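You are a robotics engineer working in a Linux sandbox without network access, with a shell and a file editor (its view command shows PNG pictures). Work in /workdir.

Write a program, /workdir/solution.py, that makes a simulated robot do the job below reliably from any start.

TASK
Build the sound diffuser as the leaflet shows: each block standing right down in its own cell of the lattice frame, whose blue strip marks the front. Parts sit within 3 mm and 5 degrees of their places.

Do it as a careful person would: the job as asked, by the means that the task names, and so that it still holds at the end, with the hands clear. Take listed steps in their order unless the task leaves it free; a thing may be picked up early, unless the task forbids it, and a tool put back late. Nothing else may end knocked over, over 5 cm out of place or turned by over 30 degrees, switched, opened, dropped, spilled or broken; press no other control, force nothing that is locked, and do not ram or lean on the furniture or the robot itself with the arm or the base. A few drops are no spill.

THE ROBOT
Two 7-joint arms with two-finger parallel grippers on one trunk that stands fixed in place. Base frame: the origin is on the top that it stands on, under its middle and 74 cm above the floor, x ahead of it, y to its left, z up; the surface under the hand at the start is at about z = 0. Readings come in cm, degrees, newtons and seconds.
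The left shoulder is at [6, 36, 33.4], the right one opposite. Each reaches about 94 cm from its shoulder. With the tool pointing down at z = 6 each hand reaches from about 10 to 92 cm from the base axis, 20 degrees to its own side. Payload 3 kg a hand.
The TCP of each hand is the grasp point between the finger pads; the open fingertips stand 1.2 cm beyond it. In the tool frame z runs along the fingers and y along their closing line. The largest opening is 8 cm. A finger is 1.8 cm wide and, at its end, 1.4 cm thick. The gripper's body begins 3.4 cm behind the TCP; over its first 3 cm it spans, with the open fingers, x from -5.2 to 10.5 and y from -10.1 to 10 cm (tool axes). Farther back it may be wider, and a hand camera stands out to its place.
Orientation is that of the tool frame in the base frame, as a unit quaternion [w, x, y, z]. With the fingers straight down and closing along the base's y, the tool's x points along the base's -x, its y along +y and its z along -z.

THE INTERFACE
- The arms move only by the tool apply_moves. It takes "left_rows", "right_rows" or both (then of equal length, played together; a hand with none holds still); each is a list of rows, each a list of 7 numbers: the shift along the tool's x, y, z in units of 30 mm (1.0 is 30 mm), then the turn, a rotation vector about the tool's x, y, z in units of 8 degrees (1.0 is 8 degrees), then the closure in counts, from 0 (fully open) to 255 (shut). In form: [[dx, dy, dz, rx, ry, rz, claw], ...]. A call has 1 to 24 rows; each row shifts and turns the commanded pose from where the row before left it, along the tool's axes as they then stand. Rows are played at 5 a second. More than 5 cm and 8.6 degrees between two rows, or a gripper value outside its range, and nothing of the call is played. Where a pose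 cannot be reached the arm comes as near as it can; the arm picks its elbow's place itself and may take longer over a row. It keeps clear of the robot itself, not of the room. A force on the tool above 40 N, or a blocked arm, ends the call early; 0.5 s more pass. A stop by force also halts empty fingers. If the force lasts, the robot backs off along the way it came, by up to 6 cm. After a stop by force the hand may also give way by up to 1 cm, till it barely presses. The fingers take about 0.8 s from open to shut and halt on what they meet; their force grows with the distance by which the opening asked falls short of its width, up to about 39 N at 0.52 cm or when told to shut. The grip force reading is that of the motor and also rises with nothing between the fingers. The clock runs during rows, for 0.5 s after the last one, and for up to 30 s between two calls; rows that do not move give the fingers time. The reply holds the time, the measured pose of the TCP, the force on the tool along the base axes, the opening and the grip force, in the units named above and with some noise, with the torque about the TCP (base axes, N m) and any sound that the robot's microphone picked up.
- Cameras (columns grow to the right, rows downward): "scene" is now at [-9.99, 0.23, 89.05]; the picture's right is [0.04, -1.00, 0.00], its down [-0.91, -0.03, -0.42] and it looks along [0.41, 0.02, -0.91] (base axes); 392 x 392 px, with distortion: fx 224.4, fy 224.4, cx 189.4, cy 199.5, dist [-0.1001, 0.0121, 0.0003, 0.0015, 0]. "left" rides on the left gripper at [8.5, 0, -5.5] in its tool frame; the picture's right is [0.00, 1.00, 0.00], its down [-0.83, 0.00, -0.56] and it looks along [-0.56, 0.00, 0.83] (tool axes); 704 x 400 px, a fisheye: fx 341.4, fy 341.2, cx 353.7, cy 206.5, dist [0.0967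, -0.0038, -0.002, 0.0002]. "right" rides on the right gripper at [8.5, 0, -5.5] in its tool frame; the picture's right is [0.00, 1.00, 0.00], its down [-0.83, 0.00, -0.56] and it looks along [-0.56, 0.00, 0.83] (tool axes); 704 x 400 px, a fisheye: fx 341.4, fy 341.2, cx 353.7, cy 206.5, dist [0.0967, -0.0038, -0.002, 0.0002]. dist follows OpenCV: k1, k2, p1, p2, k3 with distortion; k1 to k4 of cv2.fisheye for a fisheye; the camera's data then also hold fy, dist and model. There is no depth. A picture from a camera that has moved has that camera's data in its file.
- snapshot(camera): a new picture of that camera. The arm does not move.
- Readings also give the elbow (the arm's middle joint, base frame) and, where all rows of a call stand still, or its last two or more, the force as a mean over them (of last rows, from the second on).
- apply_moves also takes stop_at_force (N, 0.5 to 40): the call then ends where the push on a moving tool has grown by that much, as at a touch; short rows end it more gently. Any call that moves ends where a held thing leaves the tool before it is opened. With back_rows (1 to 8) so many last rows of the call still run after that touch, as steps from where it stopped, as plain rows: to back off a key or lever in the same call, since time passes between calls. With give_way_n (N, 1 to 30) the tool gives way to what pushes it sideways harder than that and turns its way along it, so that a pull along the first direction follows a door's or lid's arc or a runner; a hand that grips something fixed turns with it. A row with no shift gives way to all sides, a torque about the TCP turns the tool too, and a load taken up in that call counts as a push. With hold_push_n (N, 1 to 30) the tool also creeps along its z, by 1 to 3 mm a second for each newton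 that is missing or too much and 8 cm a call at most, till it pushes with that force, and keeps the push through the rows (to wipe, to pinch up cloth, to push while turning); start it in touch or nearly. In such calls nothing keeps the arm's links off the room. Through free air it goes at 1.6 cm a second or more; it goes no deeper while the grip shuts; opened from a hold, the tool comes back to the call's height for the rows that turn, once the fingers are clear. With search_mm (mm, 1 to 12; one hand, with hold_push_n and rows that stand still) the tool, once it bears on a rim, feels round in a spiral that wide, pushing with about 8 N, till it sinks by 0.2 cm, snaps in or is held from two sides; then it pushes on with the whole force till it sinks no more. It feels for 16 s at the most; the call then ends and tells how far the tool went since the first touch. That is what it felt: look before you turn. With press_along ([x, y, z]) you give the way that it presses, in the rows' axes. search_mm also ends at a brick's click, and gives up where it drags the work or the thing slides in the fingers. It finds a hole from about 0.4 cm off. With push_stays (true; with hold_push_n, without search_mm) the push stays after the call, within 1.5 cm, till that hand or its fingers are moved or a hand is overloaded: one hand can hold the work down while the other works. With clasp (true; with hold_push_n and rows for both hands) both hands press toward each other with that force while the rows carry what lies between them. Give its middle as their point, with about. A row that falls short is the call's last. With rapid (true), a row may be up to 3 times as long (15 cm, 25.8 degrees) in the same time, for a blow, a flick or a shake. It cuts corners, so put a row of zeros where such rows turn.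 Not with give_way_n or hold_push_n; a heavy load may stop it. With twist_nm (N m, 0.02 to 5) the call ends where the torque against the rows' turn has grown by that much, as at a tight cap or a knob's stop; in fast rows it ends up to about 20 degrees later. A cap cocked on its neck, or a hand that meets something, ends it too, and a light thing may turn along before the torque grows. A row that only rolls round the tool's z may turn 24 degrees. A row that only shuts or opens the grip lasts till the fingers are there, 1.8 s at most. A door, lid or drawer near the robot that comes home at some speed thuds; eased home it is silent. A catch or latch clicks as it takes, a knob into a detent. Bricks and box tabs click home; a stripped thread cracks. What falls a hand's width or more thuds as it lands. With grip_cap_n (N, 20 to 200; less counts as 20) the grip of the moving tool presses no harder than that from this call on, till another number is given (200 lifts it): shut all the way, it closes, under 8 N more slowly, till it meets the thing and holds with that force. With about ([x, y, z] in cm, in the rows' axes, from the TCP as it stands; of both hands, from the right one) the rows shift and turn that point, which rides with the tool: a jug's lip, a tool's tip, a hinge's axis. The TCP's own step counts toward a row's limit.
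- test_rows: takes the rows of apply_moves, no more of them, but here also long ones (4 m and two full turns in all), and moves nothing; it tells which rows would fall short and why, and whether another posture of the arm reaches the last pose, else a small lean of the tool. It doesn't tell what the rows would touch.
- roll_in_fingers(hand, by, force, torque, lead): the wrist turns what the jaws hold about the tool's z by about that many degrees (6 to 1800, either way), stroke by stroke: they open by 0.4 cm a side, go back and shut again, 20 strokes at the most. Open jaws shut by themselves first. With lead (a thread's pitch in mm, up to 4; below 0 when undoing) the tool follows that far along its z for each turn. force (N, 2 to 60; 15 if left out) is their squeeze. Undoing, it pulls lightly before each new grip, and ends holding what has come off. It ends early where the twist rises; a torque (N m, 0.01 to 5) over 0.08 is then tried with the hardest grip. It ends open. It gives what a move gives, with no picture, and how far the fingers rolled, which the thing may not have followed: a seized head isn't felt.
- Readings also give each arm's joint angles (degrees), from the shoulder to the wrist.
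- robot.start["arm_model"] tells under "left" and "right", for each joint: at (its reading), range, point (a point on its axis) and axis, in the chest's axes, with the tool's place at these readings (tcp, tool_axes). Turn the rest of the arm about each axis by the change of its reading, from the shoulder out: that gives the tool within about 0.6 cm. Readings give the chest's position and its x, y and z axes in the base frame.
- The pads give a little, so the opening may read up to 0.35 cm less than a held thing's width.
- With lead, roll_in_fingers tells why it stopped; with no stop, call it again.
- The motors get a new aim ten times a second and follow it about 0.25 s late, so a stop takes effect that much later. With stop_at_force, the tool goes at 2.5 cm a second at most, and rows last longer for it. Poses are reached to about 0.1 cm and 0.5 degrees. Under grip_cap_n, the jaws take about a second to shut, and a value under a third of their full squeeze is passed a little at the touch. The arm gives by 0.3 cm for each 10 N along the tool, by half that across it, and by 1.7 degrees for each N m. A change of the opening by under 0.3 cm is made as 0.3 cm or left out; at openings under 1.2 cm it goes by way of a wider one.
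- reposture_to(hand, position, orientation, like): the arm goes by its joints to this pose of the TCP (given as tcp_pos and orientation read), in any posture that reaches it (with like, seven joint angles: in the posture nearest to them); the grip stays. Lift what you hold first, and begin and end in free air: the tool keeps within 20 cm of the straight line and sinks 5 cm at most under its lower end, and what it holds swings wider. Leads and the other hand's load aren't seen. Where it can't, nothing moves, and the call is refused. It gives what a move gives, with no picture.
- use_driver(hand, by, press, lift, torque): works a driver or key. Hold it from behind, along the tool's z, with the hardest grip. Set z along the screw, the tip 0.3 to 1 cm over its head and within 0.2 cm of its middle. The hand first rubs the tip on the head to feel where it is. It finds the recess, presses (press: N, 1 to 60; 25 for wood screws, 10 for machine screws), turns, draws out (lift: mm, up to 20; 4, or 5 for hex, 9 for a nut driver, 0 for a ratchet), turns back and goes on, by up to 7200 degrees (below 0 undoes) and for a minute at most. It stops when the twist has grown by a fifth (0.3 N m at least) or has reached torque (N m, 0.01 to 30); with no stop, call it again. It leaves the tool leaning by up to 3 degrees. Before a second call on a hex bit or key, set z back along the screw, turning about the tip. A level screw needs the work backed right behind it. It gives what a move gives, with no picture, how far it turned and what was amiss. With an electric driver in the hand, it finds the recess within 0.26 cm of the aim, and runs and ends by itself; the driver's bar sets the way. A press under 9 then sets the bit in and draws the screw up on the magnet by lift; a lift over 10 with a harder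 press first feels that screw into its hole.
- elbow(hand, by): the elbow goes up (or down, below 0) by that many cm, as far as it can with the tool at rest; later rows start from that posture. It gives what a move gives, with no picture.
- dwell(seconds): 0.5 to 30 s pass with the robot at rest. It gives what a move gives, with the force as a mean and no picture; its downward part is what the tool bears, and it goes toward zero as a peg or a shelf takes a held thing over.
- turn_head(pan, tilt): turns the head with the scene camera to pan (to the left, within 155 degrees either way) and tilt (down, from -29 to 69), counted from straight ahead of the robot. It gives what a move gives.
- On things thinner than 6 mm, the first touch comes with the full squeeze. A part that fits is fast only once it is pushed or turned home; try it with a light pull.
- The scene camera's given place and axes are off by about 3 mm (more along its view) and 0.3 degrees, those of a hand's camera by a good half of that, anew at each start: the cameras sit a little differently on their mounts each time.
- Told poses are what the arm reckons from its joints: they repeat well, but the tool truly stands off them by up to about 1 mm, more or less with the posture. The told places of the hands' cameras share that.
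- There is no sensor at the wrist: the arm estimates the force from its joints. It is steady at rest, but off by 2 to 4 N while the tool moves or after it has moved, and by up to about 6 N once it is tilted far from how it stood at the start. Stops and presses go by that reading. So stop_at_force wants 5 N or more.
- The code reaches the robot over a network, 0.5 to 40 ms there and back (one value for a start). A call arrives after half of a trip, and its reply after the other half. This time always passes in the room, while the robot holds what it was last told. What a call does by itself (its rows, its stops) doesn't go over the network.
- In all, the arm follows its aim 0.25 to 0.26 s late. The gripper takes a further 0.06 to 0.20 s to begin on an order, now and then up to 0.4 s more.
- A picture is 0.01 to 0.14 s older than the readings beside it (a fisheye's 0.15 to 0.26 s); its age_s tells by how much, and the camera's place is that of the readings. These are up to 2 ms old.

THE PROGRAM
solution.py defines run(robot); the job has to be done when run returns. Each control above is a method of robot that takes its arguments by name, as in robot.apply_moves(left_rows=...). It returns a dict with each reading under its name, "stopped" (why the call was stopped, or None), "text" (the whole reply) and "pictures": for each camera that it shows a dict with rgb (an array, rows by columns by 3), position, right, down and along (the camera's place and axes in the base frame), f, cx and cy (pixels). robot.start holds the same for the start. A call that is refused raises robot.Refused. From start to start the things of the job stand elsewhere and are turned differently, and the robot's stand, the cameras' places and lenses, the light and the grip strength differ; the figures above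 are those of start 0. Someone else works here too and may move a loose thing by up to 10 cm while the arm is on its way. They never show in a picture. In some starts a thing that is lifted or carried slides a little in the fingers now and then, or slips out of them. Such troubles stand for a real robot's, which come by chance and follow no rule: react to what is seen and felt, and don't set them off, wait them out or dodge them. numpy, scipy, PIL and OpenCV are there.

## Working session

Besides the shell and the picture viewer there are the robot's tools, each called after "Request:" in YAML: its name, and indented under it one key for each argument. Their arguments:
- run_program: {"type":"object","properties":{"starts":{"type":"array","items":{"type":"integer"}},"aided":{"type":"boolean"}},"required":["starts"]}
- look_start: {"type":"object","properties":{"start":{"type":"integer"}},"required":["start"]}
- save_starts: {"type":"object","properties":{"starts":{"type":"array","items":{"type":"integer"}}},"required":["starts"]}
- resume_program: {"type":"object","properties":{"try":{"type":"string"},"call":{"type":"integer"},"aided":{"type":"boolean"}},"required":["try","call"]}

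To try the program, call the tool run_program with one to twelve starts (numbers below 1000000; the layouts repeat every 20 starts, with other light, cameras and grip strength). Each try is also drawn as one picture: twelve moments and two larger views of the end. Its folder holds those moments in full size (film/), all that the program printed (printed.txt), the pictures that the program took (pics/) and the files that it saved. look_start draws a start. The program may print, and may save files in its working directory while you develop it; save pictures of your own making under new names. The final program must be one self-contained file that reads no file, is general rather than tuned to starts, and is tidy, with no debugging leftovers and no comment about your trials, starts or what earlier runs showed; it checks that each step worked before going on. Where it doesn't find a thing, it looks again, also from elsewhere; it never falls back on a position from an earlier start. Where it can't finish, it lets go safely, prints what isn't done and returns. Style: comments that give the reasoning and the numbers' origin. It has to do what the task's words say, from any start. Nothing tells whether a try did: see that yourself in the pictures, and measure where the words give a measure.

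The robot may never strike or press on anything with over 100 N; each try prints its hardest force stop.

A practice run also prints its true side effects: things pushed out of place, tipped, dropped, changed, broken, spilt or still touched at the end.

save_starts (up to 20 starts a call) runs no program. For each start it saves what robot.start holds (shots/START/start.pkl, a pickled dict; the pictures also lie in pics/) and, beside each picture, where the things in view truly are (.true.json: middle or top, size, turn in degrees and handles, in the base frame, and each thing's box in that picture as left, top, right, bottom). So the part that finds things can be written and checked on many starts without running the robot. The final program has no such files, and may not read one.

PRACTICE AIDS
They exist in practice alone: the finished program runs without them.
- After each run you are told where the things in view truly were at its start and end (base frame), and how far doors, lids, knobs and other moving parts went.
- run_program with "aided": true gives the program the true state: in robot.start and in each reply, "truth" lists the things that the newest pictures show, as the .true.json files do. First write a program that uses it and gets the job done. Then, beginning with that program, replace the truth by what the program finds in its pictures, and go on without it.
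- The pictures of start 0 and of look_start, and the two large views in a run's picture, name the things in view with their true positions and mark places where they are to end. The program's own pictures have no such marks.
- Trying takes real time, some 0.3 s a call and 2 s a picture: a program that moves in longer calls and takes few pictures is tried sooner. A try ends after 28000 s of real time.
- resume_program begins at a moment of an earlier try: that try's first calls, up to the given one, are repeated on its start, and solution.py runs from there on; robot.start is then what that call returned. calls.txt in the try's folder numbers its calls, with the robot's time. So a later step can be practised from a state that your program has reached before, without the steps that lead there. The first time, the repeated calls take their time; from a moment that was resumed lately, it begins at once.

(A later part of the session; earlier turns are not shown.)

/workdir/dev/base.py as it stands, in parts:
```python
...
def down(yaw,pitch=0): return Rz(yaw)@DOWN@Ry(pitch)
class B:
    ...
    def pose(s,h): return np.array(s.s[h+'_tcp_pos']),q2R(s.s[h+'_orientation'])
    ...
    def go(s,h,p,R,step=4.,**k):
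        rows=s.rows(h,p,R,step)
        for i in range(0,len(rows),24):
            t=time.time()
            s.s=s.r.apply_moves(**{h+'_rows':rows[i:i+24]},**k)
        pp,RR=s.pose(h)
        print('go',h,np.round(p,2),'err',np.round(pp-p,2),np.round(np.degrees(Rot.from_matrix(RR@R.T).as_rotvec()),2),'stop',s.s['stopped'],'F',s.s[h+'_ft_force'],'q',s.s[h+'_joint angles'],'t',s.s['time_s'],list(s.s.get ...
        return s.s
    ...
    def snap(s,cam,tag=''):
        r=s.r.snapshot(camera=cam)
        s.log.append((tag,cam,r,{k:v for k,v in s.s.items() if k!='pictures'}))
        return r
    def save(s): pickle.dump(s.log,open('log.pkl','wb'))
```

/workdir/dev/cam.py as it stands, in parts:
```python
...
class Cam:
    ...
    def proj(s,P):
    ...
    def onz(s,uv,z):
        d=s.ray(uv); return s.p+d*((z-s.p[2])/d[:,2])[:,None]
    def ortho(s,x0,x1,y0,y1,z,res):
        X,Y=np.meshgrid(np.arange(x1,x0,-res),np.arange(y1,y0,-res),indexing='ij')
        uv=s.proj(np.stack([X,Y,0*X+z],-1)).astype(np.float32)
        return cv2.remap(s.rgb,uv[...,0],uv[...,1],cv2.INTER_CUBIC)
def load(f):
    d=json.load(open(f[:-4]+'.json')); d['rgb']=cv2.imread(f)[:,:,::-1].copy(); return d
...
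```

View /workdir/pics/m1.png

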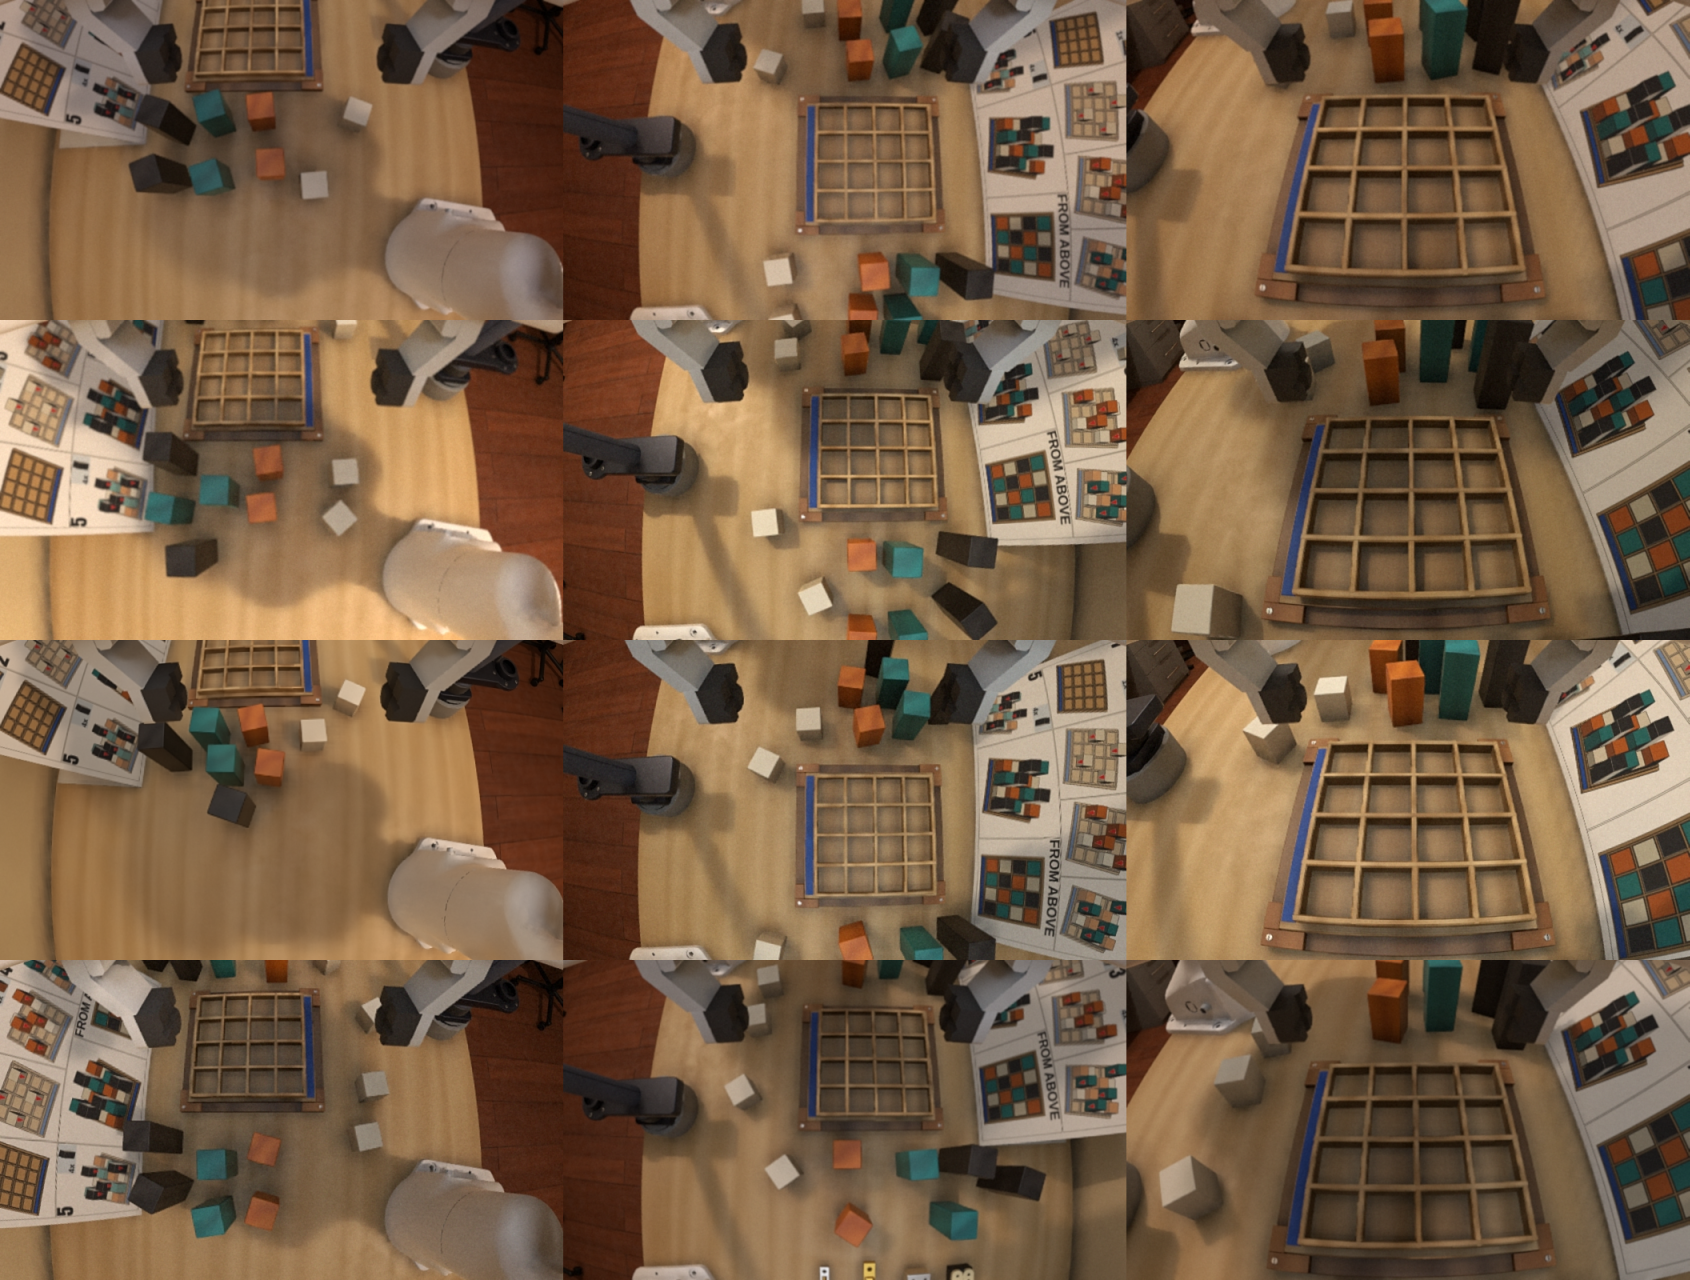

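```bash
cd /workdir; cat > dev/t3.py <<'EOF'
import sys; sys.path.insert(0,'dev')
from cam import *
from scipy.optimize import least_squares
from scipy.ndimage import gaussian_filter1d
from scipy.spatial.transform import Rotation as Rot
import copy
def Rz(a): c,s=np.cos(a),np.sin(a); return np.array([[c,-s,0],[s,c,0],[0,0,1]])
def samp(img,uv): return cv2.remap(img,uv[...,0].astype(np.float32),uv[...,1].astype(np.float32),cv2.INTER_LINEAR)
def coarse(c):
    o=c.ortho(10,55,-25,25,2.3,0.2).astype(np.float32); g=np.log(o[...,:2].sum(-1)+10)
    r=cv2.GaussianBlur(g,(0,0),0.8)-cv2.GaussianBlur(g,(0,0),2.5); r=np.clip(r,-.1,.1)
    best=None
    for a in np.arange(-12,13,1.5):
        X,Y=np.meshgrid(np.arange(50,-51,-1)*.2,np.arange(50,-51,-1)*.2,indexing='ij');ca,sa=np.cos(np.radians(a)),np.sin(np.radians(a))
        U=ca*X+sa*Y;V=-sa*X+ca*Y
        T=((np.abs((U+2.25)%4.5-2.25)<.22)|(np.abs((V+2.25)%4.5-2.25)<.22))&(np.abs(U)<9.2)&(np.abs(V)<9.2)
        m=cv2.matchTemplate(r,T.astype(np.float32),cv2.TM_CCOEFF_NORMED);i,j=np.unravel_index(m.argmax(),m.shape)
        if best is None or m.max()>best[0]: best=(m.max(),55-(i+50)*.2,25-(j+50)*.2,np.radians(a))
    return best
K=np.arange(-2,3);S=np.array([c+d for c in (-1.5,-.5,.5,1.5) for d in (-.2,.2)])
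def pts(pitch,z,outer=0):
    P=[];N=[]
    for k in K:
        for s in S:
            e=k*pitch+(np.sign(k)*outer if abs(k)==2 else 0)
            P+= [[e,s*pitch,z],[s*pitch,e,z]];N+=[[1,0,0],[0,1,0]]
    return np.array(P),np.array(N,float)
def shifted(c,d):
    c=copy.copy(c); c.p=c.p+c.R@d[:3]; c.R=c.R@Rot.from_rotvec(d[3:]).as_matrix(); return c
t=np.arange(-40,41)*.02
allprof={}
for st in range(20,30):
    L=pickle.load(open(f'runs/004_start{st}/log.pkl','rb'))
    V=[(l[1],Cam(l[2]['pictures'][l[1]])) for l in L if l[0] in('mid','lat')]
    b=coarse(V[0][1]); x=np.r_[b[1:],4.5,2.3,0,np.zeros(12)]
    for it in range(4):
        obs=[];W=[]
        for h,c in V:
            cc=shifted(c,x[6:12] if h=='left' else x[12:]);P,N=pts(x[3],x[4],x[5]);R=Rz(x[2]);P=P@R.T+[x[0],x[1],0];N=N@R.T;Tn=np.cross([0,0,1],N)
            Q=P[:,None,None]+N[:,None,None]*t[None,:,None,None]+Tn[:,None,None]*np.linspace(-.6,.6,7)[None,None,:,None]
            uv=cc.proj(Q);g=np.log(c.rgb.astype(np.float32)[...,:2].sum(-1)+10)
            pr=samp(g,uv.reshape(len(P),-1,2)).reshape(uv.shape[:3]).mean(2)
            ok=((uv[:,40,3]>8)&(uv[:,40,3]<[695,391])).all(1)
            d=gaussian_filter1d(pr,1.5,axis=1,order=1)
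            up=d[:,15:40].argmax(1)+15;dn=d[:,41:66].argmin(1)+41
            sc=np.roll(d,9,1)-np.roll(d,-9,1);k=sc[:,22:59].argmax(1)+22
            obs.append((cc.proj(P+N*t[k][:,None]),ok))
            if it==3:
                ang=np.degrees(np.arctan2(((cc.p-P)*N).sum(1),cc.p[2]-2.3))
                if c.p[2]<30:
                  for a,p,o in zip(ang,pr,ok):
                    if o: allprof.setdefault(int(abs(a)//12),[]).append((p if a>0 else p[::-1])-p[40])
        def res(x):
            r=[]
            for (h,c),(uv,ok) in zip(V,obs):
                cc=shifted(c,x[6:12] if h=='left' else x[12:]);P,N=pts(x[3],x[4],x[5]);R=Rz(x[2]);P=P@R.T+[x[0],x[1],0];N=N@R.T
                r.append((((cc.onz(uv,x[4])-P)*N).sum(1)/.04)[ok])
            return np.r_[np.concatenate(r),x[6:]/np.tile([.15]*3+[.003]*3,2)*3]
        s=least_squares(res,x,loss='soft_l1');x=s.x
    print(st,round(b[0],2),'xy',x[:2].round(2),'yaw',np.degrees(x[2]).round(2),'pitch,z,outer',x[3:6].round(3),'L',x[6:9].round(2),np.degrees(x[9:12]).round(2),'R',x[12:15].round(2),np.degrees(x[15:]).round(2),'mad',(np.median(abs(s.fun))*.04).round(3))
np.set_printoptions(linewidth=200,suppress=True)
print(t[16:66:2].round(2))
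for k in sorted(allprof): print(k*12,len(allprof[k]),(np.median(allprof[k],0)[16:66:2]*100).round().astype(int))
EOF
python3 dev/t3.py
cat > dev/t4.py <<'EOF'
import sys; sys.path.insert(0,'dev')
from cam import *
np.set_printoptions(linewidth=200,suppress=True,precision=2)
D={}
for st in range(20,30):
    L=pickle.load(open(f'runs/004_start{st}/log.pkl','rb')); T=json.load(open(f'shots/{st%20}/pics/000_scene.true.json'))['things']
    for l in L:
        if l[0]!='side': continue
        c=Cam(l[2]['pictures'][l[1]]); im=cv2.GaussianBlur(c.rgb.astype(np.float32),(0,0),1.5)+4
        F=np.dstack([np.log(im[...,0]/im[...,1]),np.log(im[...,2]/im[...,1]),np.log(im[...,1])])
        X,Y=np.meshgrid(np.arange(5,50,1.),np.arange(-35,35,1.));uv=c.proj(np.stack([X,Y,0*X],-1).reshape(-1,3)).round().astype(int);uv=uv[((uv>0)&(uv<[703,280])).all(1)]
        tab=F[uv[:,1],uv[:,0]];ref=np.median(tab,0);D.setdefault('ref',[]).append(ref)
        D.setdefault('table',[]).extend(tab-ref)
        for a in T:
            if (a['centre'][1]>0)!=(l[1]=='left'): continue
            u,v=c.proj([*a['centre'][:2],a['size'][2]]).round().astype(int)
            if 0<v<280: D.setdefault(a['name'],[]).append(F[v,u]-ref)
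for k,v in D.items(): print(k,len(v),*np.percentile(v,[0,10,50,90,100] if k!='table' else [15,25,50,75,85],axis=0).T)
EOF
python3 dev/t4.py
```

```text
20 0.57 xy [24.79  2.55] yaw -0.03 pitch,z,outer [4.336 2.748 0.044] L [0.06 0.05 0.17] [ 0.01 -0.19  0.45] R [0.04 0.73 0.48] [0.65 0.55 0.04] mad 0.052
21 0.61 xy [35.03 -2.46] yaw -0.01 pitch,z,outer [4.362 2.858 0.044] L [0.05 0.04 0.24] [ 0.15  0.15 -0.03] R [ 0.1  -0.01  0.03] [ 0.02  0.03 -0.01] mad 0.059
22 0.61 xy [34.88 -2.51] yaw -0.15 pitch,z,outer [4.365 3.09  0.044] L [-0.28 -0.23 -0.03] [-0.58  0.38  0.04] R [ 0.42  0.42 -0.21] [ 0.26 -0.27  0.08] mad 0.04
23 0.6 xy [34.46 -3.03] yaw -0.22 pitch,z,outer [ 4.39e+00  3.17e+00 -3.00e-03] L [-0.71  0.09  0.25] [-0.6   0.99 -0.04] R [-0.43 -0.02 -0.36] [ 0.36  0.53 -0.01] mad 0.061
24 0.61 xy [35.24  2.48] yaw 0.09 pitch,z,outer [4.391 2.227 0.027] L [-0.39 -0.24  0.03] [-0.33  0.69  0.09] R [0.36 0.32 0.65] [ 0.72 -0.47 -0.2 ] mad 0.06
25 0.63 xy [35.17 -2.69] yaw 0.35 pitch,z,outer [4.363 3.052 0.02 ] L [-0.21  0.22 -0.02] [ 0.09  0.12 -0.41] R [0.02 0.2  0.14] [-0.14 -0.06 -0.19] mad 0.064
26 0.61 xy [35.11 -7.47] yaw 0.08 pitch,z,outer [4.381 2.833 0.033] L [ 0.21 -0.12  0.04] [-0.11  0.05  0.14] R [-0.15  0.17 -0.01] [0.28 0.16 0.02] mad 0.056
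27 0.6 xy [34.96 -2.45] yaw -0.09 pitch,z,outer [4.315 1.98  0.042] L [-0.21  0.07  1.31] [0.28 0.49 0.01] R [ 0.16 -0.49  0.88] [-0.21  0.11 -0.02] mad 0.052
28 0.59 xy [35.04 -2.59] yaw 0.06 pitch,z,outer [4.426 2.202 0.057] L [-0.39 -0.53  0.51] [-1.07  0.8  -0.06] R [ 0.09  0.04 -0.06] [0.12 0.07 0.01] mad 0.041
29 0.6 xy [34.88  7.51] yaw -0.23 pitch,z,outer [4.417 2.509 0.039] L [-0.13  0.05  0.08] [ 0.21 -0.08  0.28] R [ 0.24 -0.44 -0.3 ] [-0.59 -0.11  0.05] mad 0.058
[-0.48 -0.44 -0.4  -0.36 -0.32 -0.28 -0.24 -0.2  -0.16 -0.12 -0.08 -0.04  0.    0.04  0.08  0.12  0.16  0.2   0.24  0.28  0.32  0.36  0.4   0.44  0.48]
0 957 [-51 -51 -49 -47 -41 -33 -25 -15  -7  -3  -1   0   0  -1  -2  -7 -14 -24 -35 -44 -51 -55 -56 -57 -58]
12 1064 [-58 -58 -56 -53 -48 -39 -29 -19 -10  -4  -1   0   0  -1  -3  -7 -14 -23 -36 -49 -62 -68 -72 -74 -74]
24 584 [-28 -27 -25 -22 -16 -11  -7  -4  -1   0   1   1   0  -1  -4  -9 -15 -25 -38 -51 -62 -69 -73 -75 -75]
36 592 [ -7  -4  -2  -1   0   1   2   3   3   4   3   2   0  -3  -8 -14 -22 -31 -40 -51 -60 -67 -72 -75 -77]
ref 20 [0.2  0.21 0.25 0.28 0.3 ] [-0.38 -0.37 -0.33 -0.3  -0.27] [4.46 4.48 4.66 4.79 4.94]
table 23364 [-0.07 -0.03  0.    0.02  0.03] [-0.06 -0.03  0.    0.04  0.1 ] [-0.31 -0.17  0.    0.13  0.2 ]
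white block 28 [-0.15 -0.15 -0.14 -0.13 -0.11] [0.15 0.18 0.2  0.22 0.22] [0.22 0.36 0.49 0.63 0.79]
orange block 38 [0.27 0.29 0.33 0.37 0.39] [-0.23 -0.19 -0.14 -0.08 -0.06] [-0.26 -0.23 -0.15 -0.07 -0.03]
teal block 37 [-0.86 -0.84 -0.76 -0.68 -0.58] [0.26 0.29 0.3  0.32 0.33] [-0.24 -0.18 -0.09  0.02  0.17]
black block 35 [-0.18 -0.14 -0.12 -0.1  -0.07] [0.19 0.22 0.25 0.27 0.31] [-1.03 -0.9  -0.79 -0.68 -0.54]
```

```bash
cd /workdir; sed -i "s/^        print('go'/        if 0: print('go'/; s/^        r=s.r.snapshot(camera=cam)/        s.s=s.r.dwell(seconds=0.8); r=s.r.snapshot(camera=cam)/" dev/base.py
cat dev/base.py > solution.py; cat >> solution.py <<'EOF'
CAM=np.array([8.5,0,-5.5])
def look(b,h,c,yaw,pitch,tag):
    R=down(yaw,pitch); b.go(h,np.array(c)-R@CAM,R); b.snap(h,tag)
def run(robot):
    b=B(robot)
    t=robot.start['truth']; t=t['things'] if isinstance(t,dict) else t
    o=np.array([a['centre'] for a in t if a['name'][0] in 'ot'])
    fx=np.median(o[:4,0])+2.5; fy=(o[o[:,1]>0,1].min()+o[o[:,1]<0,1].max())/2
    for h,s in (('left',1),('right',-1)):
        p,R=b.pose(h); b.go(h,[p[0]-3,p[1],38],R); b.go(h,[38,40*s,38],down(0))
    for h,s in (('left',1),('right',-1)):
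        look(b,h,[30,26*s,43],-90*s,25,'side')
        look(b,h,[30,8*s,43],-90*s,25,'mid')
        look(b,h,[fx,fy+12*s,22],-90*s,0,'lat')
        look(b,h,[fx-11,fy,22],0,0,'lat')
        look(b,h,[fx,fy-12*s,22],90*s,0,'lat')
        b.go(h,[fx,fy,22],down(0))
        if h=='right': look(b,h,[fx+6,fy-12,30],0,0,'leaf')
        b.go(h,[38,40*s,38],down(0))
    b.snap('scene','scene')
    b.save()
EOF
```

```text
(no output)
```

Request:
run_program:
  starts: [30,31,33,36,38,39]
  aided: true

```text
start 30: the program ran to its end; ended at 61 s after 43 calls; force stops 0; side effects: none; picture: runs/005_start30/film.png
truly, at the start (base frame, cm): white block middle [22.2, 28.6, 2.3], turned -106.0 degrees; white block middle [14.9, 16.6, 2.3], turned -73.0 degrees; white block middle [21.0, -13.9, 2.3], turned -89.0 degrees; white block middle [11.9, -17.2, 2.3], turned -106.0 degrees; orange block middle [29.7, 24.5, 3.5], turned -100.0 degrees; orange block middle [26.0, 18.4, 3.5], turned -83.0 degrees; orange block middle [28.7, -13.0, 3.5], turned -89.0 degrees; orange block middle [27.9, -19.3, 3.5], turned -80.0 degrees; teal block middle [36.3, 24.7, 4.8], turned -96.0 degrees; teal block middle [34.3, 18.1, 4.8], turned -92.0 degrees; teal block middle [34.9, -13.3, 4.8], turned -80.0 degrees; teal block middle [35.0, -23.2, 4.8], turned -89.0 degrees; black block middle [42.5, 27.9, 6.0], turned -72.0 degrees; black block middle [40.4, 18.7, 6.0], turned -76.0 degrees; black block middle [42.9, -12.9, 6.0], turned 32.0 degrees; black block middle [45.9, -22.2, 6.0], turned -116.0 degrees
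truly, at the end (base frame, cm): white block middle [22.2, 28.6, 2.3], turned -106.0 degrees; white block middle [14.9, 16.6, 2.3], turned -73.0 degrees; white block middle [21.0, -13.9, 2.3], turned -89.0 degrees; white block middle [11.9, -17.2, 2.3], turned -106.0 degrees; orange block middle [29.7, 24.5, 3.5], turned -100.0 degrees; orange block middle [26.0, 18.4, 3.5], turned -83.0 degrees; orange block middle [28.7, -13.0, 3.5], turned -89.0 degrees; orange block middle [27.9, -19.3, 3.5], turned -80.0 degrees; teal block middle [36.3, 24.7, 4.8], turned -96.0 degrees; teal block middle [34.3, 18.1, 4.8], turned -92.0 degrees; teal block middle [34.9, -13.3, 4.8], turned -80.0 degrees; teal block middle [35.0, -23.2, 4.8], turned -89.0 degrees; black block middle [42.5, 27.9, 6.0], turned -72.0 degrees; black block middle [40.4, 18.7, 6.0], turned -76.0 degrees; black block middle [42.9, -12.9, 6.0], turned 32.0 degrees; black block middle [45.9, -22.2, 6.0], turned -116.0 degrees

start 31: the program ran to its end; ended at 63 s after 43 calls; force stops 0; side effects: none; picture: runs/005_start31/film.png
truly, at the start (base frame, cm): white block middle [18.5, 16.7, 2.3], turned -77.0 degrees; white block middle [15.4, 8.9, 2.3], turned -78.0 degrees; white block middle [19.3, -16.6, 2.3], turned -76.0 degrees; white block middle [23.3, -26.3, 2.3], turned -108.0 degrees; orange block middle [33.0, 18.9, 3.5], turned -94.0 degrees; orange block middle [32.0, 13.2, 3.5], turned -85.0 degrees; orange block middle [30.6, -17.7, 3.5], turned -83.0 degrees; orange block middle [31.6, -26.8, 3.5], turned 152.0 degrees; teal block middle [45.5, 21.9, 4.8], turned -88.0 degrees; teal block middle [38.7, 15.2, 4.8], turned -88.0 degrees; teal block middle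 [41.4, -18.7, 4.8], turned -93.0 degrees; teal block middle [42.3, -25.3, 4.8], turned -112.0 degrees; black block middle [34.7, 26.5, 6.0], turned -117.0 degrees; black block middle [45.3, 12.6, 6.0], turned -102.0 degrees; black block middle [47.9, -17.6, 6.0], turned -86.0 degrees; black block middle [54.0, -22.3, 6.0], turned -96.0 degrees
truly, at the end (base frame, cm): white block middle [18.5, 16.7, 2.3], turned -77.0 degrees; white block middle [15.4, 8.9, 2.3], turned -78.0 degrees; white block middle [19.3, -16.6, 2.3], turned -76.0 degrees; white block middle [23.3, -26.3, 2.3], turned -108.0 degrees; orange block middle [33.0, 18.9, 3.5], turned -94.0 degrees; orange block middle [32.0, 13.2, 3.5], turned -85.0 degrees; orange block middle [30.6, -17.7, 3.5], turned -83.0 degrees; orange block middle [31.6, -26.8, 3.5], turned 152.0 degrees; teal block middle [45.5, 21.9, 4.8], turned -88.0 degrees; teal block middle [38.7, 15.2, 4.8], turned -88.0 degrees; teal block middle [41.4, -18.7, 4.8], turned -93.0 degrees; teal block middle [42.3, -25.3, 4.8], turned -112.0 degrees; black block middle [34.7, 26.5, 6.0], turned -117.0 degrees; black block middle [45.3, 12.6, 6.0], turned -102.0 degrees; black block middle [47.9, -17.6, 6.0], turned -86.0 degrees; black block middle [54.0, -22.3, 6.0], turned -96.0 degrees

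start 33: the program ran to its end; ended at 62 s after 43 calls; force stops 0; side effects: none; picture: runs/005_start33/film.png
truly, at the start (base frame, cm): white block middle [17.7, 24.2, 2.3], turned -61.0 degrees; white block middle [15.7, 11.4, 2.3], turned -66.0 degrees; white block middle [17.6, -4.3, 2.3], turned -115.0 degrees; white block middle [20.7, -13.6, 2.3], turned -76.0 degrees; orange block middle [31.0, 24.5, 3.5], turned -82.0 degrees; orange block middle [31.7, 18.4, 3.5], turned -91.0 degrees; orange block middle [31.8, -13.1, 3.5], turned -97.0 degrees; orange block middle [31.6, -21.2, 3.5], turned -94.0 degrees; teal block middle [38.1, 29.7, 4.8], turned -102.0 degrees; teal block middle [39.9, 18.6, 4.8], turned -92.0 degrees; teal block middle [39.6, -13.9, 4.8], turned -80.0 degrees; teal block middle [43.7, -19.9, 4.8], turned -86.0 degrees; black block middle [46.4, 26.9, 6.0], turned -81.0 degrees; black block middle [46.1, 19.6, 6.0], turned -91.0 degrees; black block middle [46.4, -13.1, 6.0], turned -100.0 degrees; black block middle [41.4, -26.1, 6.0], turned -62.0 degrees
truly, at the end (base frame, cm): white block middle [17.7, 24.2, 2.3], turned -61.0 degrees; white block middle [15.7, 11.4, 2.3], turned -66.0 degrees; white block middle [17.6, -4.3, 2.3], turned -115.0 degrees; white block middle [20.7, -13.6, 2.3], turned -76.0 degrees; orange block middle [31.0, 24.5, 3.5], turned -82.0 degrees; orange block middle [31.7, 18.4, 3.5], turned -91.0 degrees; orange block middle [31.8, -13.1, 3.5], turned -97.0 degrees; orange block middle [31.6, -21.2, 3.5], turned -94.0 degrees; teal block middle [38.1, 29.7, 4.8], turned -102.0 degrees; teal block middle [39.9, 18.6, 4.8], turned -92.0 degrees; teal block middle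 [39.6, -13.9, 4.8], turned -80.0 degrees; teal block middle [43.7, -19.9, 4.8], turned -86.0 degrees; black block middle [46.4, 26.9, 6.0], turned -81.0 degrees; black block middle [46.1, 19.6, 6.0], turned -91.0 degrees; black block middle [46.4, -13.1, 6.0], turned -100.0 degrees; black block middle [41.4, -26.1, 6.0], turned -62.0 degrees

start 36: the program ran to its end; ended at 61 s after 43 calls; force stops 0; side effects: none; picture: runs/005_start36/film.png
truly, at the start (base frame, cm): white block middle [18.8, 25.4, 2.3], turned -107.0 degrees; white block middle [12.8, 5.5, 2.3], turned -54.0 degrees; white block middle [8.2, -5.3, 2.3], turned -86.0 degrees; white block middle [21.4, -18.7, 2.3], turned -92.0 degrees; orange block middle [26.4, 25.1, 3.5], turned -80.0 degrees; orange block middle [26.5, 18.9, 3.5], turned -100.0 degrees; orange block middle [27.2, -13.1, 3.5], turned -88.0 degrees; orange block middle [27.4, -24.1, 3.5], turned -105.0 degrees; teal block middle [34.2, 24.3, 4.8], turned -70.0 degrees; teal block middle [33.7, 18.2, 4.8], turned -94.0 degrees; teal block middle [34.1, -13.3, 4.8], turned -89.0 degrees; teal block middle [34.0, -24.2, 4.8], turned -73.0 degrees; black block middle [42.9, 27.9, 6.0], turned -120.0 degrees; black block middle [40.7, 20.8, 6.0], turned -83.0 degrees; black block middle [41.8, -13.3, 6.0], turned -86.0 degrees; black block middle [41.5, -23.2, 6.0], turned -70.0 degrees
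truly, at the end (base frame, cm): white block middle [18.8, 25.4, 2.3], turned -107.0 degrees; white block middle [12.8, 5.5, 2.3], turned -54.0 degrees; white block middle [8.2, -5.3, 2.3], turned -86.0 degrees; white block middle [21.4, -18.7, 2.3], turned -92.0 degrees; orange block middle [26.4, 25.1, 3.5], turned -80.0 degrees; orange block middle [26.5, 18.9, 3.5], turned -100.0 degrees; orange block middle [27.2, -13.1, 3.5], turned -88.0 degrees; orange block middle [27.4, -24.1, 3.5], turned -105.0 degrees; teal block middle [34.2, 24.3, 4.8], turned -70.0 degrees; teal block middle [33.7, 18.2, 4.8], turned -94.0 degrees; teal block middle [34.1, -13.3, 4.8], turned -89.0 degrees; teal block middle [34.0, -24.2, 4.8], turned -73.0 degrees; black block middle [42.9, 27.9, 6.0], turned -120.0 degrees; black block middle [40.7, 20.8, 6.0], turned -83.0 degrees; black block middle [41.8, -13.3, 6.0], turned -86.0 degrees; black block middle [41.5, -23.2, 6.0], turned -70.0 degrees

start 38: the program ran to its end; ended at 60 s after 43 calls; force stops 0; side effects: none; picture: runs/005_start38/film.png
truly, at the start (base frame, cm): white block middle [22.3, 15.1, 2.3], turned -54.0 degrees; white block middle [16.1, 4.5, 2.3], turned -89.0 degrees; white block middle [13.0, -11.5, 2.3], turned -60.0 degrees; white block middle [21.5, -24.9, 2.3], turned -60.0 degrees; orange block middle [30.9, 16.4, 3.5], turned -86.0 degrees; orange block middle [31.9, 7.9, 3.5], turned -76.0 degrees; orange block middle [30.6, -22.8, 3.5], turned -89.0 degrees; orange block middle [32.6, -34.0, 3.5], turned -69.0 degrees; teal block middle [38.6, 18.1, 4.8], turned -85.0 degrees; teal block middle [38.5, 8.6, 4.8], turned -87.0 degrees; teal block middle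 [38.1, -22.3, 4.8], turned -89.0 degrees; teal block middle [39.8, -28.8, 4.8], turned -84.0 degrees; black block middle [46.5, 16.9, 6.0], turned -94.0 degrees; black block middle [46.5, 9.7, 6.0], turned -84.0 degrees; black block middle [45.5, -23.2, 6.0], turned -87.0 degrees; black block middle [40.4, -36.7, 6.0], turned -63.0 degrees
truly, at the end (base frame, cm): white block middle [22.3, 15.1, 2.3], turned -54.0 degrees; white block middle [16.1, 4.5, 2.3], turned -89.0 degrees; white block middle [13.0, -11.5, 2.3], turned -60.0 degrees; white block middle [21.5, -24.9, 2.3], turned -60.0 degrees; orange block middle [30.9, 16.4, 3.5], turned -86.0 degrees; orange block middle [31.9, 7.9, 3.5], turned -76.0 degrees; orange block middle [30.6, -22.8, 3.5], turned -89.0 degrees; orange block middle [32.6, -34.0, 3.5], turned -69.0 degrees; teal block middle [38.6, 18.1, 4.8], turned -85.0 degrees; teal block middle [38.5, 8.6, 4.8], turned -87.0 degrees; teal block middle [38.1, -22.3, 4.8], turned -89.0 degrees; teal block middle [39.8, -28.8, 4.8], turned -84.0 degrees; black block middle [46.5, 16.9, 6.0], turned -94.0 degrees; black block middle [46.5, 9.7, 6.0], turned -84.0 degrees; black block middle [45.5, -23.2, 6.0], turned -87.0 degrees; black block middle [40.4, -36.7, 6.0], turned -63.0 degrees

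start 39: the program ran to its end; ended at 62 s after 43 calls; force stops 0; side effects: none; picture: runs/005_start39/film.png
truly, at the start (base frame, cm): white block middle [13.7, 16.9, 2.3], turned -87.0 degrees; white block middle [13.8, 9.8, 2.3], turned -99.0 degrees; white block middle [13.8, -11.9, 2.3], turned -103.0 degrees; white block middle [26.8, -24.6, 2.3], turned -110.0 degrees; orange block middle [27.5, 28.2, 3.5], turned -33.0 degrees; orange block middle [27.4, 20.9, 3.5], turned -74.0 degrees; orange block middle [29.5, -13.2, 3.5], turned -85.0 degrees; orange block middle [14.5, -20.3, 3.5], turned -88.0 degrees; teal block middle [35.5, 24.5, 4.8], turned -77.0 degrees; teal block middle [34.5, 18.7, 4.8], turned -85.0 degrees; teal block middle [35.2, -13.8, 4.8], turned -89.0 degrees; teal block middle [33.4, -19.8, 4.8], turned -81.0 degrees; black block middle [42.3, 27.1, 6.0], turned -96.0 degrees; black block middle [42.1, 17.9, 6.0], turned -89.0 degrees; black block middle [47.6, -13.8, 6.0], turned -90.0 degrees; black block middle [42.6, -21.0, 6.0], turned -105.0 degrees
truly, at the end (base frame, cm): white block middle [13.7, 16.9, 2.3], turned -87.0 degrees; white block middle [13.8, 9.8, 2.3], turned -99.0 degrees; white block middle [13.8, -11.9, 2.3], turned -103.0 degrees; white block middle [26.8, -24.6, 2.3], turned -110.0 degrees; orange block middle [27.5, 28.2, 3.5], turned -33.0 degrees; orange block middle [27.4, 20.9, 3.5], turned -74.0 degrees; orange block middle [29.5, -13.2, 3.5], turned -85.0 degrees; orange block middle [14.5, -20.3, 3.5], turned -88.0 degrees; teal block middle [35.5, 24.5, 4.8], turned -77.0 degrees; teal block middle [34.5, 18.7, 4.8], turned -85.0 degrees; teal block middle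 [35.2, -13.8, 4.8], turned -89.0 degrees; teal block middle [33.4, -19.8, 4.8], turned -81.0 degrees; black block middle [42.3, 27.1, 6.0], turned -96.0 degrees; black block middle [42.1, 17.9, 6.0], turned -89.0 degrees; black block middle [47.6, -13.8, 6.0], turned -90.0 degrees; black block middle [42.6, -21.0, 6.0], turned -105.0 degrees
```

```bash
cd /workdir; sed -i 's/for st in range(20,30)/for st in [30,31,33,36,38,39]/; s/004_start/005_start/; s/np.r_\[b\[1:\],4.5,2.3/np.r_[b[1:],4.4,2.5/; s/(U+2.25)%4.5-2.25/(U+2.2)%4.4-2.2/; s/(V+2.25)%4.5-2.25/(V+2.2)%4.4-2.2/' dev/t3.py; python3 dev/t3.py
```

```text
30 0.32 xy [25.73  2.5 ] yaw 0.22 pitch,z,outer [ 4.355  2.741 -0.035] L [-0.12 -0.07  0.9 ] [0.09 0.   0.07] R [0.02 0.1  0.48] [ 0.03  0.24 -0.29] mad 0.061
31 0.59 xy [35.01 -2.5 ] yaw 0.08 pitch,z,outer [4.339 2.923 0.048] L [0.05 0.25 0.04] [-0.25  0.01 -0.13] R [-0.15 -0.07  0.25] [-0.14  0.35 -0.  ] mad 0.041
33 0.46 xy [34.92  2.56] yaw 0.02 pitch,z,outer [4.369 2.9   0.045] L [-0.07 -0.26  0.07] [-0.53  0.25  0.05] R [-0.03  0.15  0.27] [ 0.01  0.03 -0.14] mad 0.057
36 0.42 xy [30.05  2.53] yaw 0.0 pitch,z,outer [4.35  2.736 0.015] L [ 0.11 -0.11  0.82] [-0.19  0.05 -0.01] R [0.01 0.25 0.37] [0.01 0.24 0.01] mad 0.042
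38 0.57 xy [35.07 -7.51] yaw 0.07 pitch,z,outer [4.379 2.949 0.02 ] L [-0.06  0.29 -0.06] [-0.    0.23 -0.09] R [ 0.51 -0.01  0.5 ] [ 0.05 -0.91 -0.43] mad 0.064
39 0.56 xy [29.93  2.52] yaw 0.18 pitch,z,outer [4.35  2.838 0.013] L [0.06 0.01 0.24] [-0.24  0.1   0.06] R [ 0.03 -0.16 -0.03] [-0.21  0.03 -0.02] mad 0.058
[-0.48 -0.44 -0.4  -0.36 -0.32 -0.28 -0.24 -0.2  -0.16 -0.12 -0.08 -0.04  0.    0.04  0.08  0.12  0.16  0.2   0.24  0.28  0.32  0.36  0.4   0.44  0.48]
0 772 [-56 -56 -54 -52 -46 -36 -26 -15  -7  -2   0   0   0  -1  -3  -8 -17 -29 -40 -50 -58 -61 -63 -63 -62]
12 894 [-55 -55 -52 -48 -44 -35 -24 -13  -5  -1   0   0   0  -1  -5 -10 -20 -32 -47 -61 -72 -82 -87 -89 -90]
24 610 [-45 -44 -42 -38 -32 -23 -15  -8  -4  -1   0   0   0  -2  -5 -11 -19 -30 -44 -57 -69 -78 -84 -87 -90]
36 568 [-17 -16 -12  -9  -6  -2   0   2   3   4   4   3   0  -4 -10 -18 -27 -38 -50 -61 -73 -82 -89 -93 -95]
```

```bash
cd /workdir; cat > dev/t5.py <<'EOF'
import sys; sys.path.insert(0,'dev')
from cam import *
L=pickle.load(open(f'runs/005_start31/log.pkl','rb'))
V=[Cam(l[2]['pictures'][l[1]]) for l in L if l[0] in('lat',)]
ims=[]
for c in [V[0],V[1],V[4],V[5]]:
    im=c.ortho(24,46,-13.5,8.5,2.5,0.035)[:,:,::-1].copy(); im=np.clip(im*1.4,0,255).astype(np.uint8)
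    for i in range(-2,3):
        for j in range(-2,3):
            cv2.circle(im,(int(round((11+i*4.4)/.035)),int(round((11+j*4.4)/.035))),2,(0,0,255),-1)
    ims.append(im)
cv2.imwrite('pics/o.png',np.vstack([np.hstack(ims[:2]),np.hstack(ims[2:])]))
EOF
python3 dev/t5.py
```

```text
(no output)
```

View /workdir/pics/o.png

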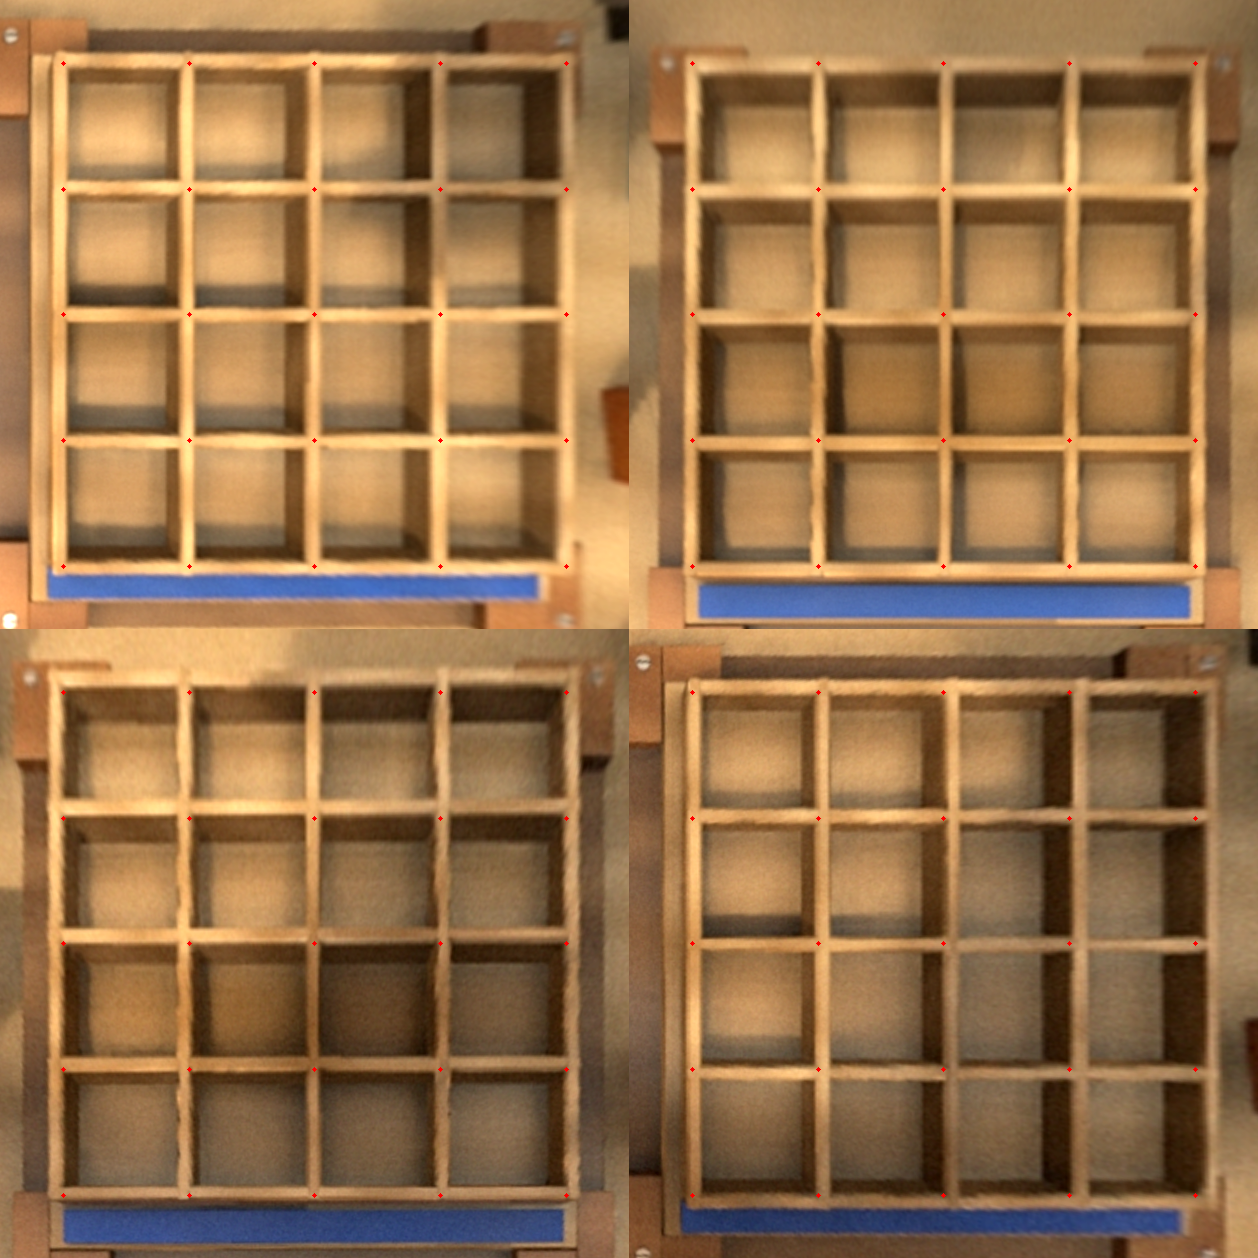

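```bash
cd /workdir; cat > dev/t3.py <<'EOF'
import sys; sys.path.insert(0,'dev')
from cam import *
from scipy.optimize import least_squares
from scipy.ndimage import gaussian_filter1d
from scipy.spatial.transform import Rotation as Rot
import copy
np.set_printoptions(linewidth=200,suppress=True)
def Rz(a): c,s=np.cos(a),np.sin(a); return np.array([[c,-s,0],[s,c,0],[0,0,1]])
def samp(img,uv): return cv2.remap(img,uv[...,0].astype(np.float32),uv[...,1].astype(np.float32),cv2.INTER_CUBIC)
S=np.array([c+d for c in (-1.5,-.5,.5,1.5) for d in (-.2,.2)])
G=np.array([(k,s,e,ax) for k in range(-2,3) for s in S for e in (-1,1) for ax in (0,1)])
def pts(x):
    pitch,z,w,dz=x[3:7]
    e=G[:,0]*pitch+G[:,2]*w/2;s=G[:,1]*pitch;ax=G[:,3]==0
    P=np.c_[np.where(ax,e,s),np.where(ax,s,e),z+dz*(G[:,3]-.5)];N=np.c_[ax,~ax,0*e]*G[:,2:3];R=Rz(x[2])
    return P@R.T+[x[0],x[1],0],N@R.T
def shifted(c,d):
    c=copy.copy(c); c.p=c.p+c.R@d[:3]; c.R=c.R@Rot.from_rotvec(d[3:]).as_matrix(); return c
t=np.arange(-25,26)*.02
RR=[]
for st,xy in zip([30,31,33,36,38,39],[(30,2.5),(35,-2.5),(35,2.5),(30,2.5),(35,-7.5),(30,2.5)]):
    L=pickle.load(open(f'runs/005_start{st}/log.pkl','rb'))
    V=[(l[1],Cam(l[2]['pictures'][l[1]])) for l in L if l[0] in('mid','lat')]
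    x=np.r_[xy,0,4.4,2.8,.45,0,np.zeros(12)]
    for it in range(6):
        obs=[];W=[]
        for h,c in V:
            cc=shifted(c,x[7:13] if h=='left' else x[13:]);P,N=pts(x);Tn=np.cross([0,0,1],N)
            Q=P[:,None,None]+N[:,None,None]*t[None,:,None,None]+Tn[:,None,None]*np.linspace(-.8,.8,13)[None,None,:,None]
            uv=cc.proj(Q);g=c.rgb.astype(np.float32)[...,:2].sum(-1)
            pr=samp(g,uv.reshape(len(P),-1,2)).reshape(uv.shape[:3]).mean(2)
            ok=((uv[:,25,3]>8)&(uv[:,25,3]<[695,391])).all(1)
            d=-gaussian_filter1d(pr,1.5,axis=1,order=1)/pr[:,15:16]
            r=18 if it<3 else 8
            k=d[:,25-r:26+r].argmax(1)+25-r;i=np.arange(len(k))
            sub=(d[i,k-1]-d[i,k+1])/2/(d[i,k-1]-2*d[i,k]+d[i,k+1]-1e-9)
            ok&=(d[i,k]>.012)&(abs(k-25)<r)
            obs.append((cc.proj(P+N*(t[k]+.02*np.clip(sub,-1,1))[:,None]),ok))
        def res(x,full=False):
            r=[]
            for (h,c),(uv,ok) in zip(V,obs):
                cc=shifted(c,x[7:13] if h=='left' else x[13:]);P,N=pts(x)
                e=((cc.onz(uv,P[:,2])-P)*N).sum(1)
                r.append((e/.03)[ok])
                if full and c.p[2]<30: RR.extend(np.c_[e,np.degrees(np.arctan2(((cc.p-P)*N).sum(1),cc.p[2]-2.8)),G][ok])
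            return np.r_[np.concatenate(r),x[7:]/np.tile([.12]*3+[.002]*3,2)*2]
        s=least_squares(res,x,loss='soft_l1');x=s.x
    res(x,True)
    print(st,'xy',x[:2].round(2),'yaw',np.degrees(x[2]).round(2),'pitch,z,w,dz',x[3:7].round(3),'L',x[7:10].round(2),np.degrees(x[10:13]).round(2),'R',x[13:16].round(2),np.degrees(x[16:]).round(2),'mad',(np.median(abs(s.fun))*.03).round(3))
RR=np.array(RR)
for a in range(-48,48,12):
    m=(RR[:,1]>=a)&(RR[:,1]<a+12);print(a,m.sum(),np.percentile(RR[m,0],[16,50,84]).round(3))
for k in range(-2,3): print(k,[np.median(RR[(RR[:,2]==k)&(RR[:,4]==e)&(RR[:,5]==ax),0]).round(3).item() for ax in (0,1) for e in (-1,1)])
EOF
python3 dev/t3.py
```

```text
30 xy [30.06  2.51] yaw 0.2 pitch,z,w,dz [ 4.393  2.835  0.443 -0.002] L [-0.11  0.04  0.52] [ 0.23  0.02 -0.02] R [-0.02  0.17  0.24] [ 0.16  0.3  -0.05] mad 0.044
31 xy [35.01 -2.49] yaw 0.19 pitch,z,w,dz [4.38  3.084 0.457 0.022] L [ 0.08  0.36 -0.19] [-0.1  -0.05 -0.29] R [-0.19  0.09 -0.01] [ 0.05  0.45 -0.05] mad 0.038
33 xy [34.93  2.59] yaw 0.0 pitch,z,w,dz [ 4.407  3.081  0.46  -0.056] L [-0.05 -0.03 -0.23] [-0.18  0.22  0.05] R [-0.06  0.35 -0.03] [ 0.25  0.11 -0.05] mad 0.039
36 xy [30.03  2.54] yaw 0.05 pitch,z,w,dz [4.374 2.919 0.431 0.022] L [0.14 0.01 0.53] [-0.09  0.02 -0.01] R [0.02 0.35 0.13] [ 0.12  0.23 -0.11] mad 0.039
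38 xy [35.   -7.51] yaw -0.07 pitch,z,w,dz [4.418 2.969 0.468 0.004] L [ 0.05  0.25 -0.24] [-0.   -0.03 -0.  ] R [ 0.43 -0.02  0.35] [-0.02 -0.92 -0.29] mad 0.036
39 xy [29.88  2.52] yaw 0.24 pitch,z,w,dz [ 4.38   3.096  0.465 -0.061] L [ 0.02  0.15 -0.08] [-0.11  0.12  0.02] R [-0.04  0.07 -0.42] [ 0.15  0.18 -0.13] mad 0.038
-48 441 [-0.047  0.019  0.085]
-36 628 [-0.037  0.01   0.064]
-24 842 [-0.057 -0.003  0.049]
-12 776 [-0.072 -0.013  0.057]
0 719 [-0.074 -0.015  0.048]
12 845 [-0.055  0.003  0.057]
24 526 [-0.038  0.021  0.072]
36 497 [-0.055  0.02   0.083]
-2 [0.002, -0.003, 0.002, 0.009]
-1 [-0.007, 0.001, -0.002, -0.002]
0 [-0.005, -0.005, -0.001, -0.007]
1 [0.001, -0.012, -0.003, 0.006]
2 [0.025, 0.026, 0.029, 0.013]
```

```bash
cd /workdir; cat >> dev/t3.py <<'EOF'
print('per view, last start')
ims=[]
for (h,c),(uv,ok) in zip(V,obs):
    cc=shifted(c,x[7:13] if h=='left' else x[13:]);P,N=pts(x)
    f=lambda d:(((shifted(cc,d).onz(uv,P[:,2])-P)*N).sum(1))[ok]
    s=least_squares(lambda d:np.r_[f(d)/.03,d/([.3]*3+[.005]*3)],np.zeros(6),loss='soft_l1')
    print(h,c.p.round(0),ok.sum(),s.x[:3].round(2),np.degrees(s.x[3:]).round(2),'mad',np.median(abs(f(np.zeros(6)))).round(3),np.median(abs(f(s.x))).round(3))
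    if c.p[2]<30 and len(ims)<2:
        im=cv2.resize(c.rgb[:,:,::-1],None,fx=4,fy=4,interpolation=cv2.INTER_CUBIC);im=np.clip(im*1.5,0,255).astype(np.uint8)
        for a,b in zip(shifted(cc,s.x).proj(P)[ok],uv[ok]):
            cv2.circle(im,tuple(((a+.5)*4-.5).round().astype(int).tolist()),2,(0,0,255),-1);cv2.circle(im,tuple(((b+.5)*4-.5).round().astype(int).tolist()),1,(255,255,0),-1)
        ims.append(im[250:950,900:2000])
cv2.imwrite('pics/o.png',np.vstack(ims))
EOF
python3 dev/t3.py | tail -9
```

```text
per view, last start
left [30.  8. 43.] 153 [0.07 0.06 0.12] [ 0.09 -0.09 -0.04] mad 0.021 0.019
left [30. 15. 22.] 149 [0.01 0.18 0.05] [ 0.2  -0.06  0.02] mad 0.055 0.018
left [19.  3. 22.] 157 [-0.08  0.06 -0.05] [0.19 0.13 0.12] mad 0.032 0.017
left [30. -9. 22.] 122 [ 0.14  0.   -0.08] [ 0.09  0.03 -0.02] mad 0.087 0.028
right [30. -8. 43.] 154 [ 0.08  0.02 -0.04] [ 0.03 -0.11 -0.03] mad 0.033 0.032
right [30. -9. 22.] 158 [-0.08  0.09 -0.  ] [ 0.15  0.05 -0.03] mad 0.045 0.028
right [19.  3. 22.] 153 [ 0.01 -0.08  0.01] [-0.26  0.04 -0.  ] mad 0.031 0.022
right [30. 15. 22.] 151 [-0.05 -0.04 -0.05] [0.02 0.14 0.03] mad 0.036 0.022
```

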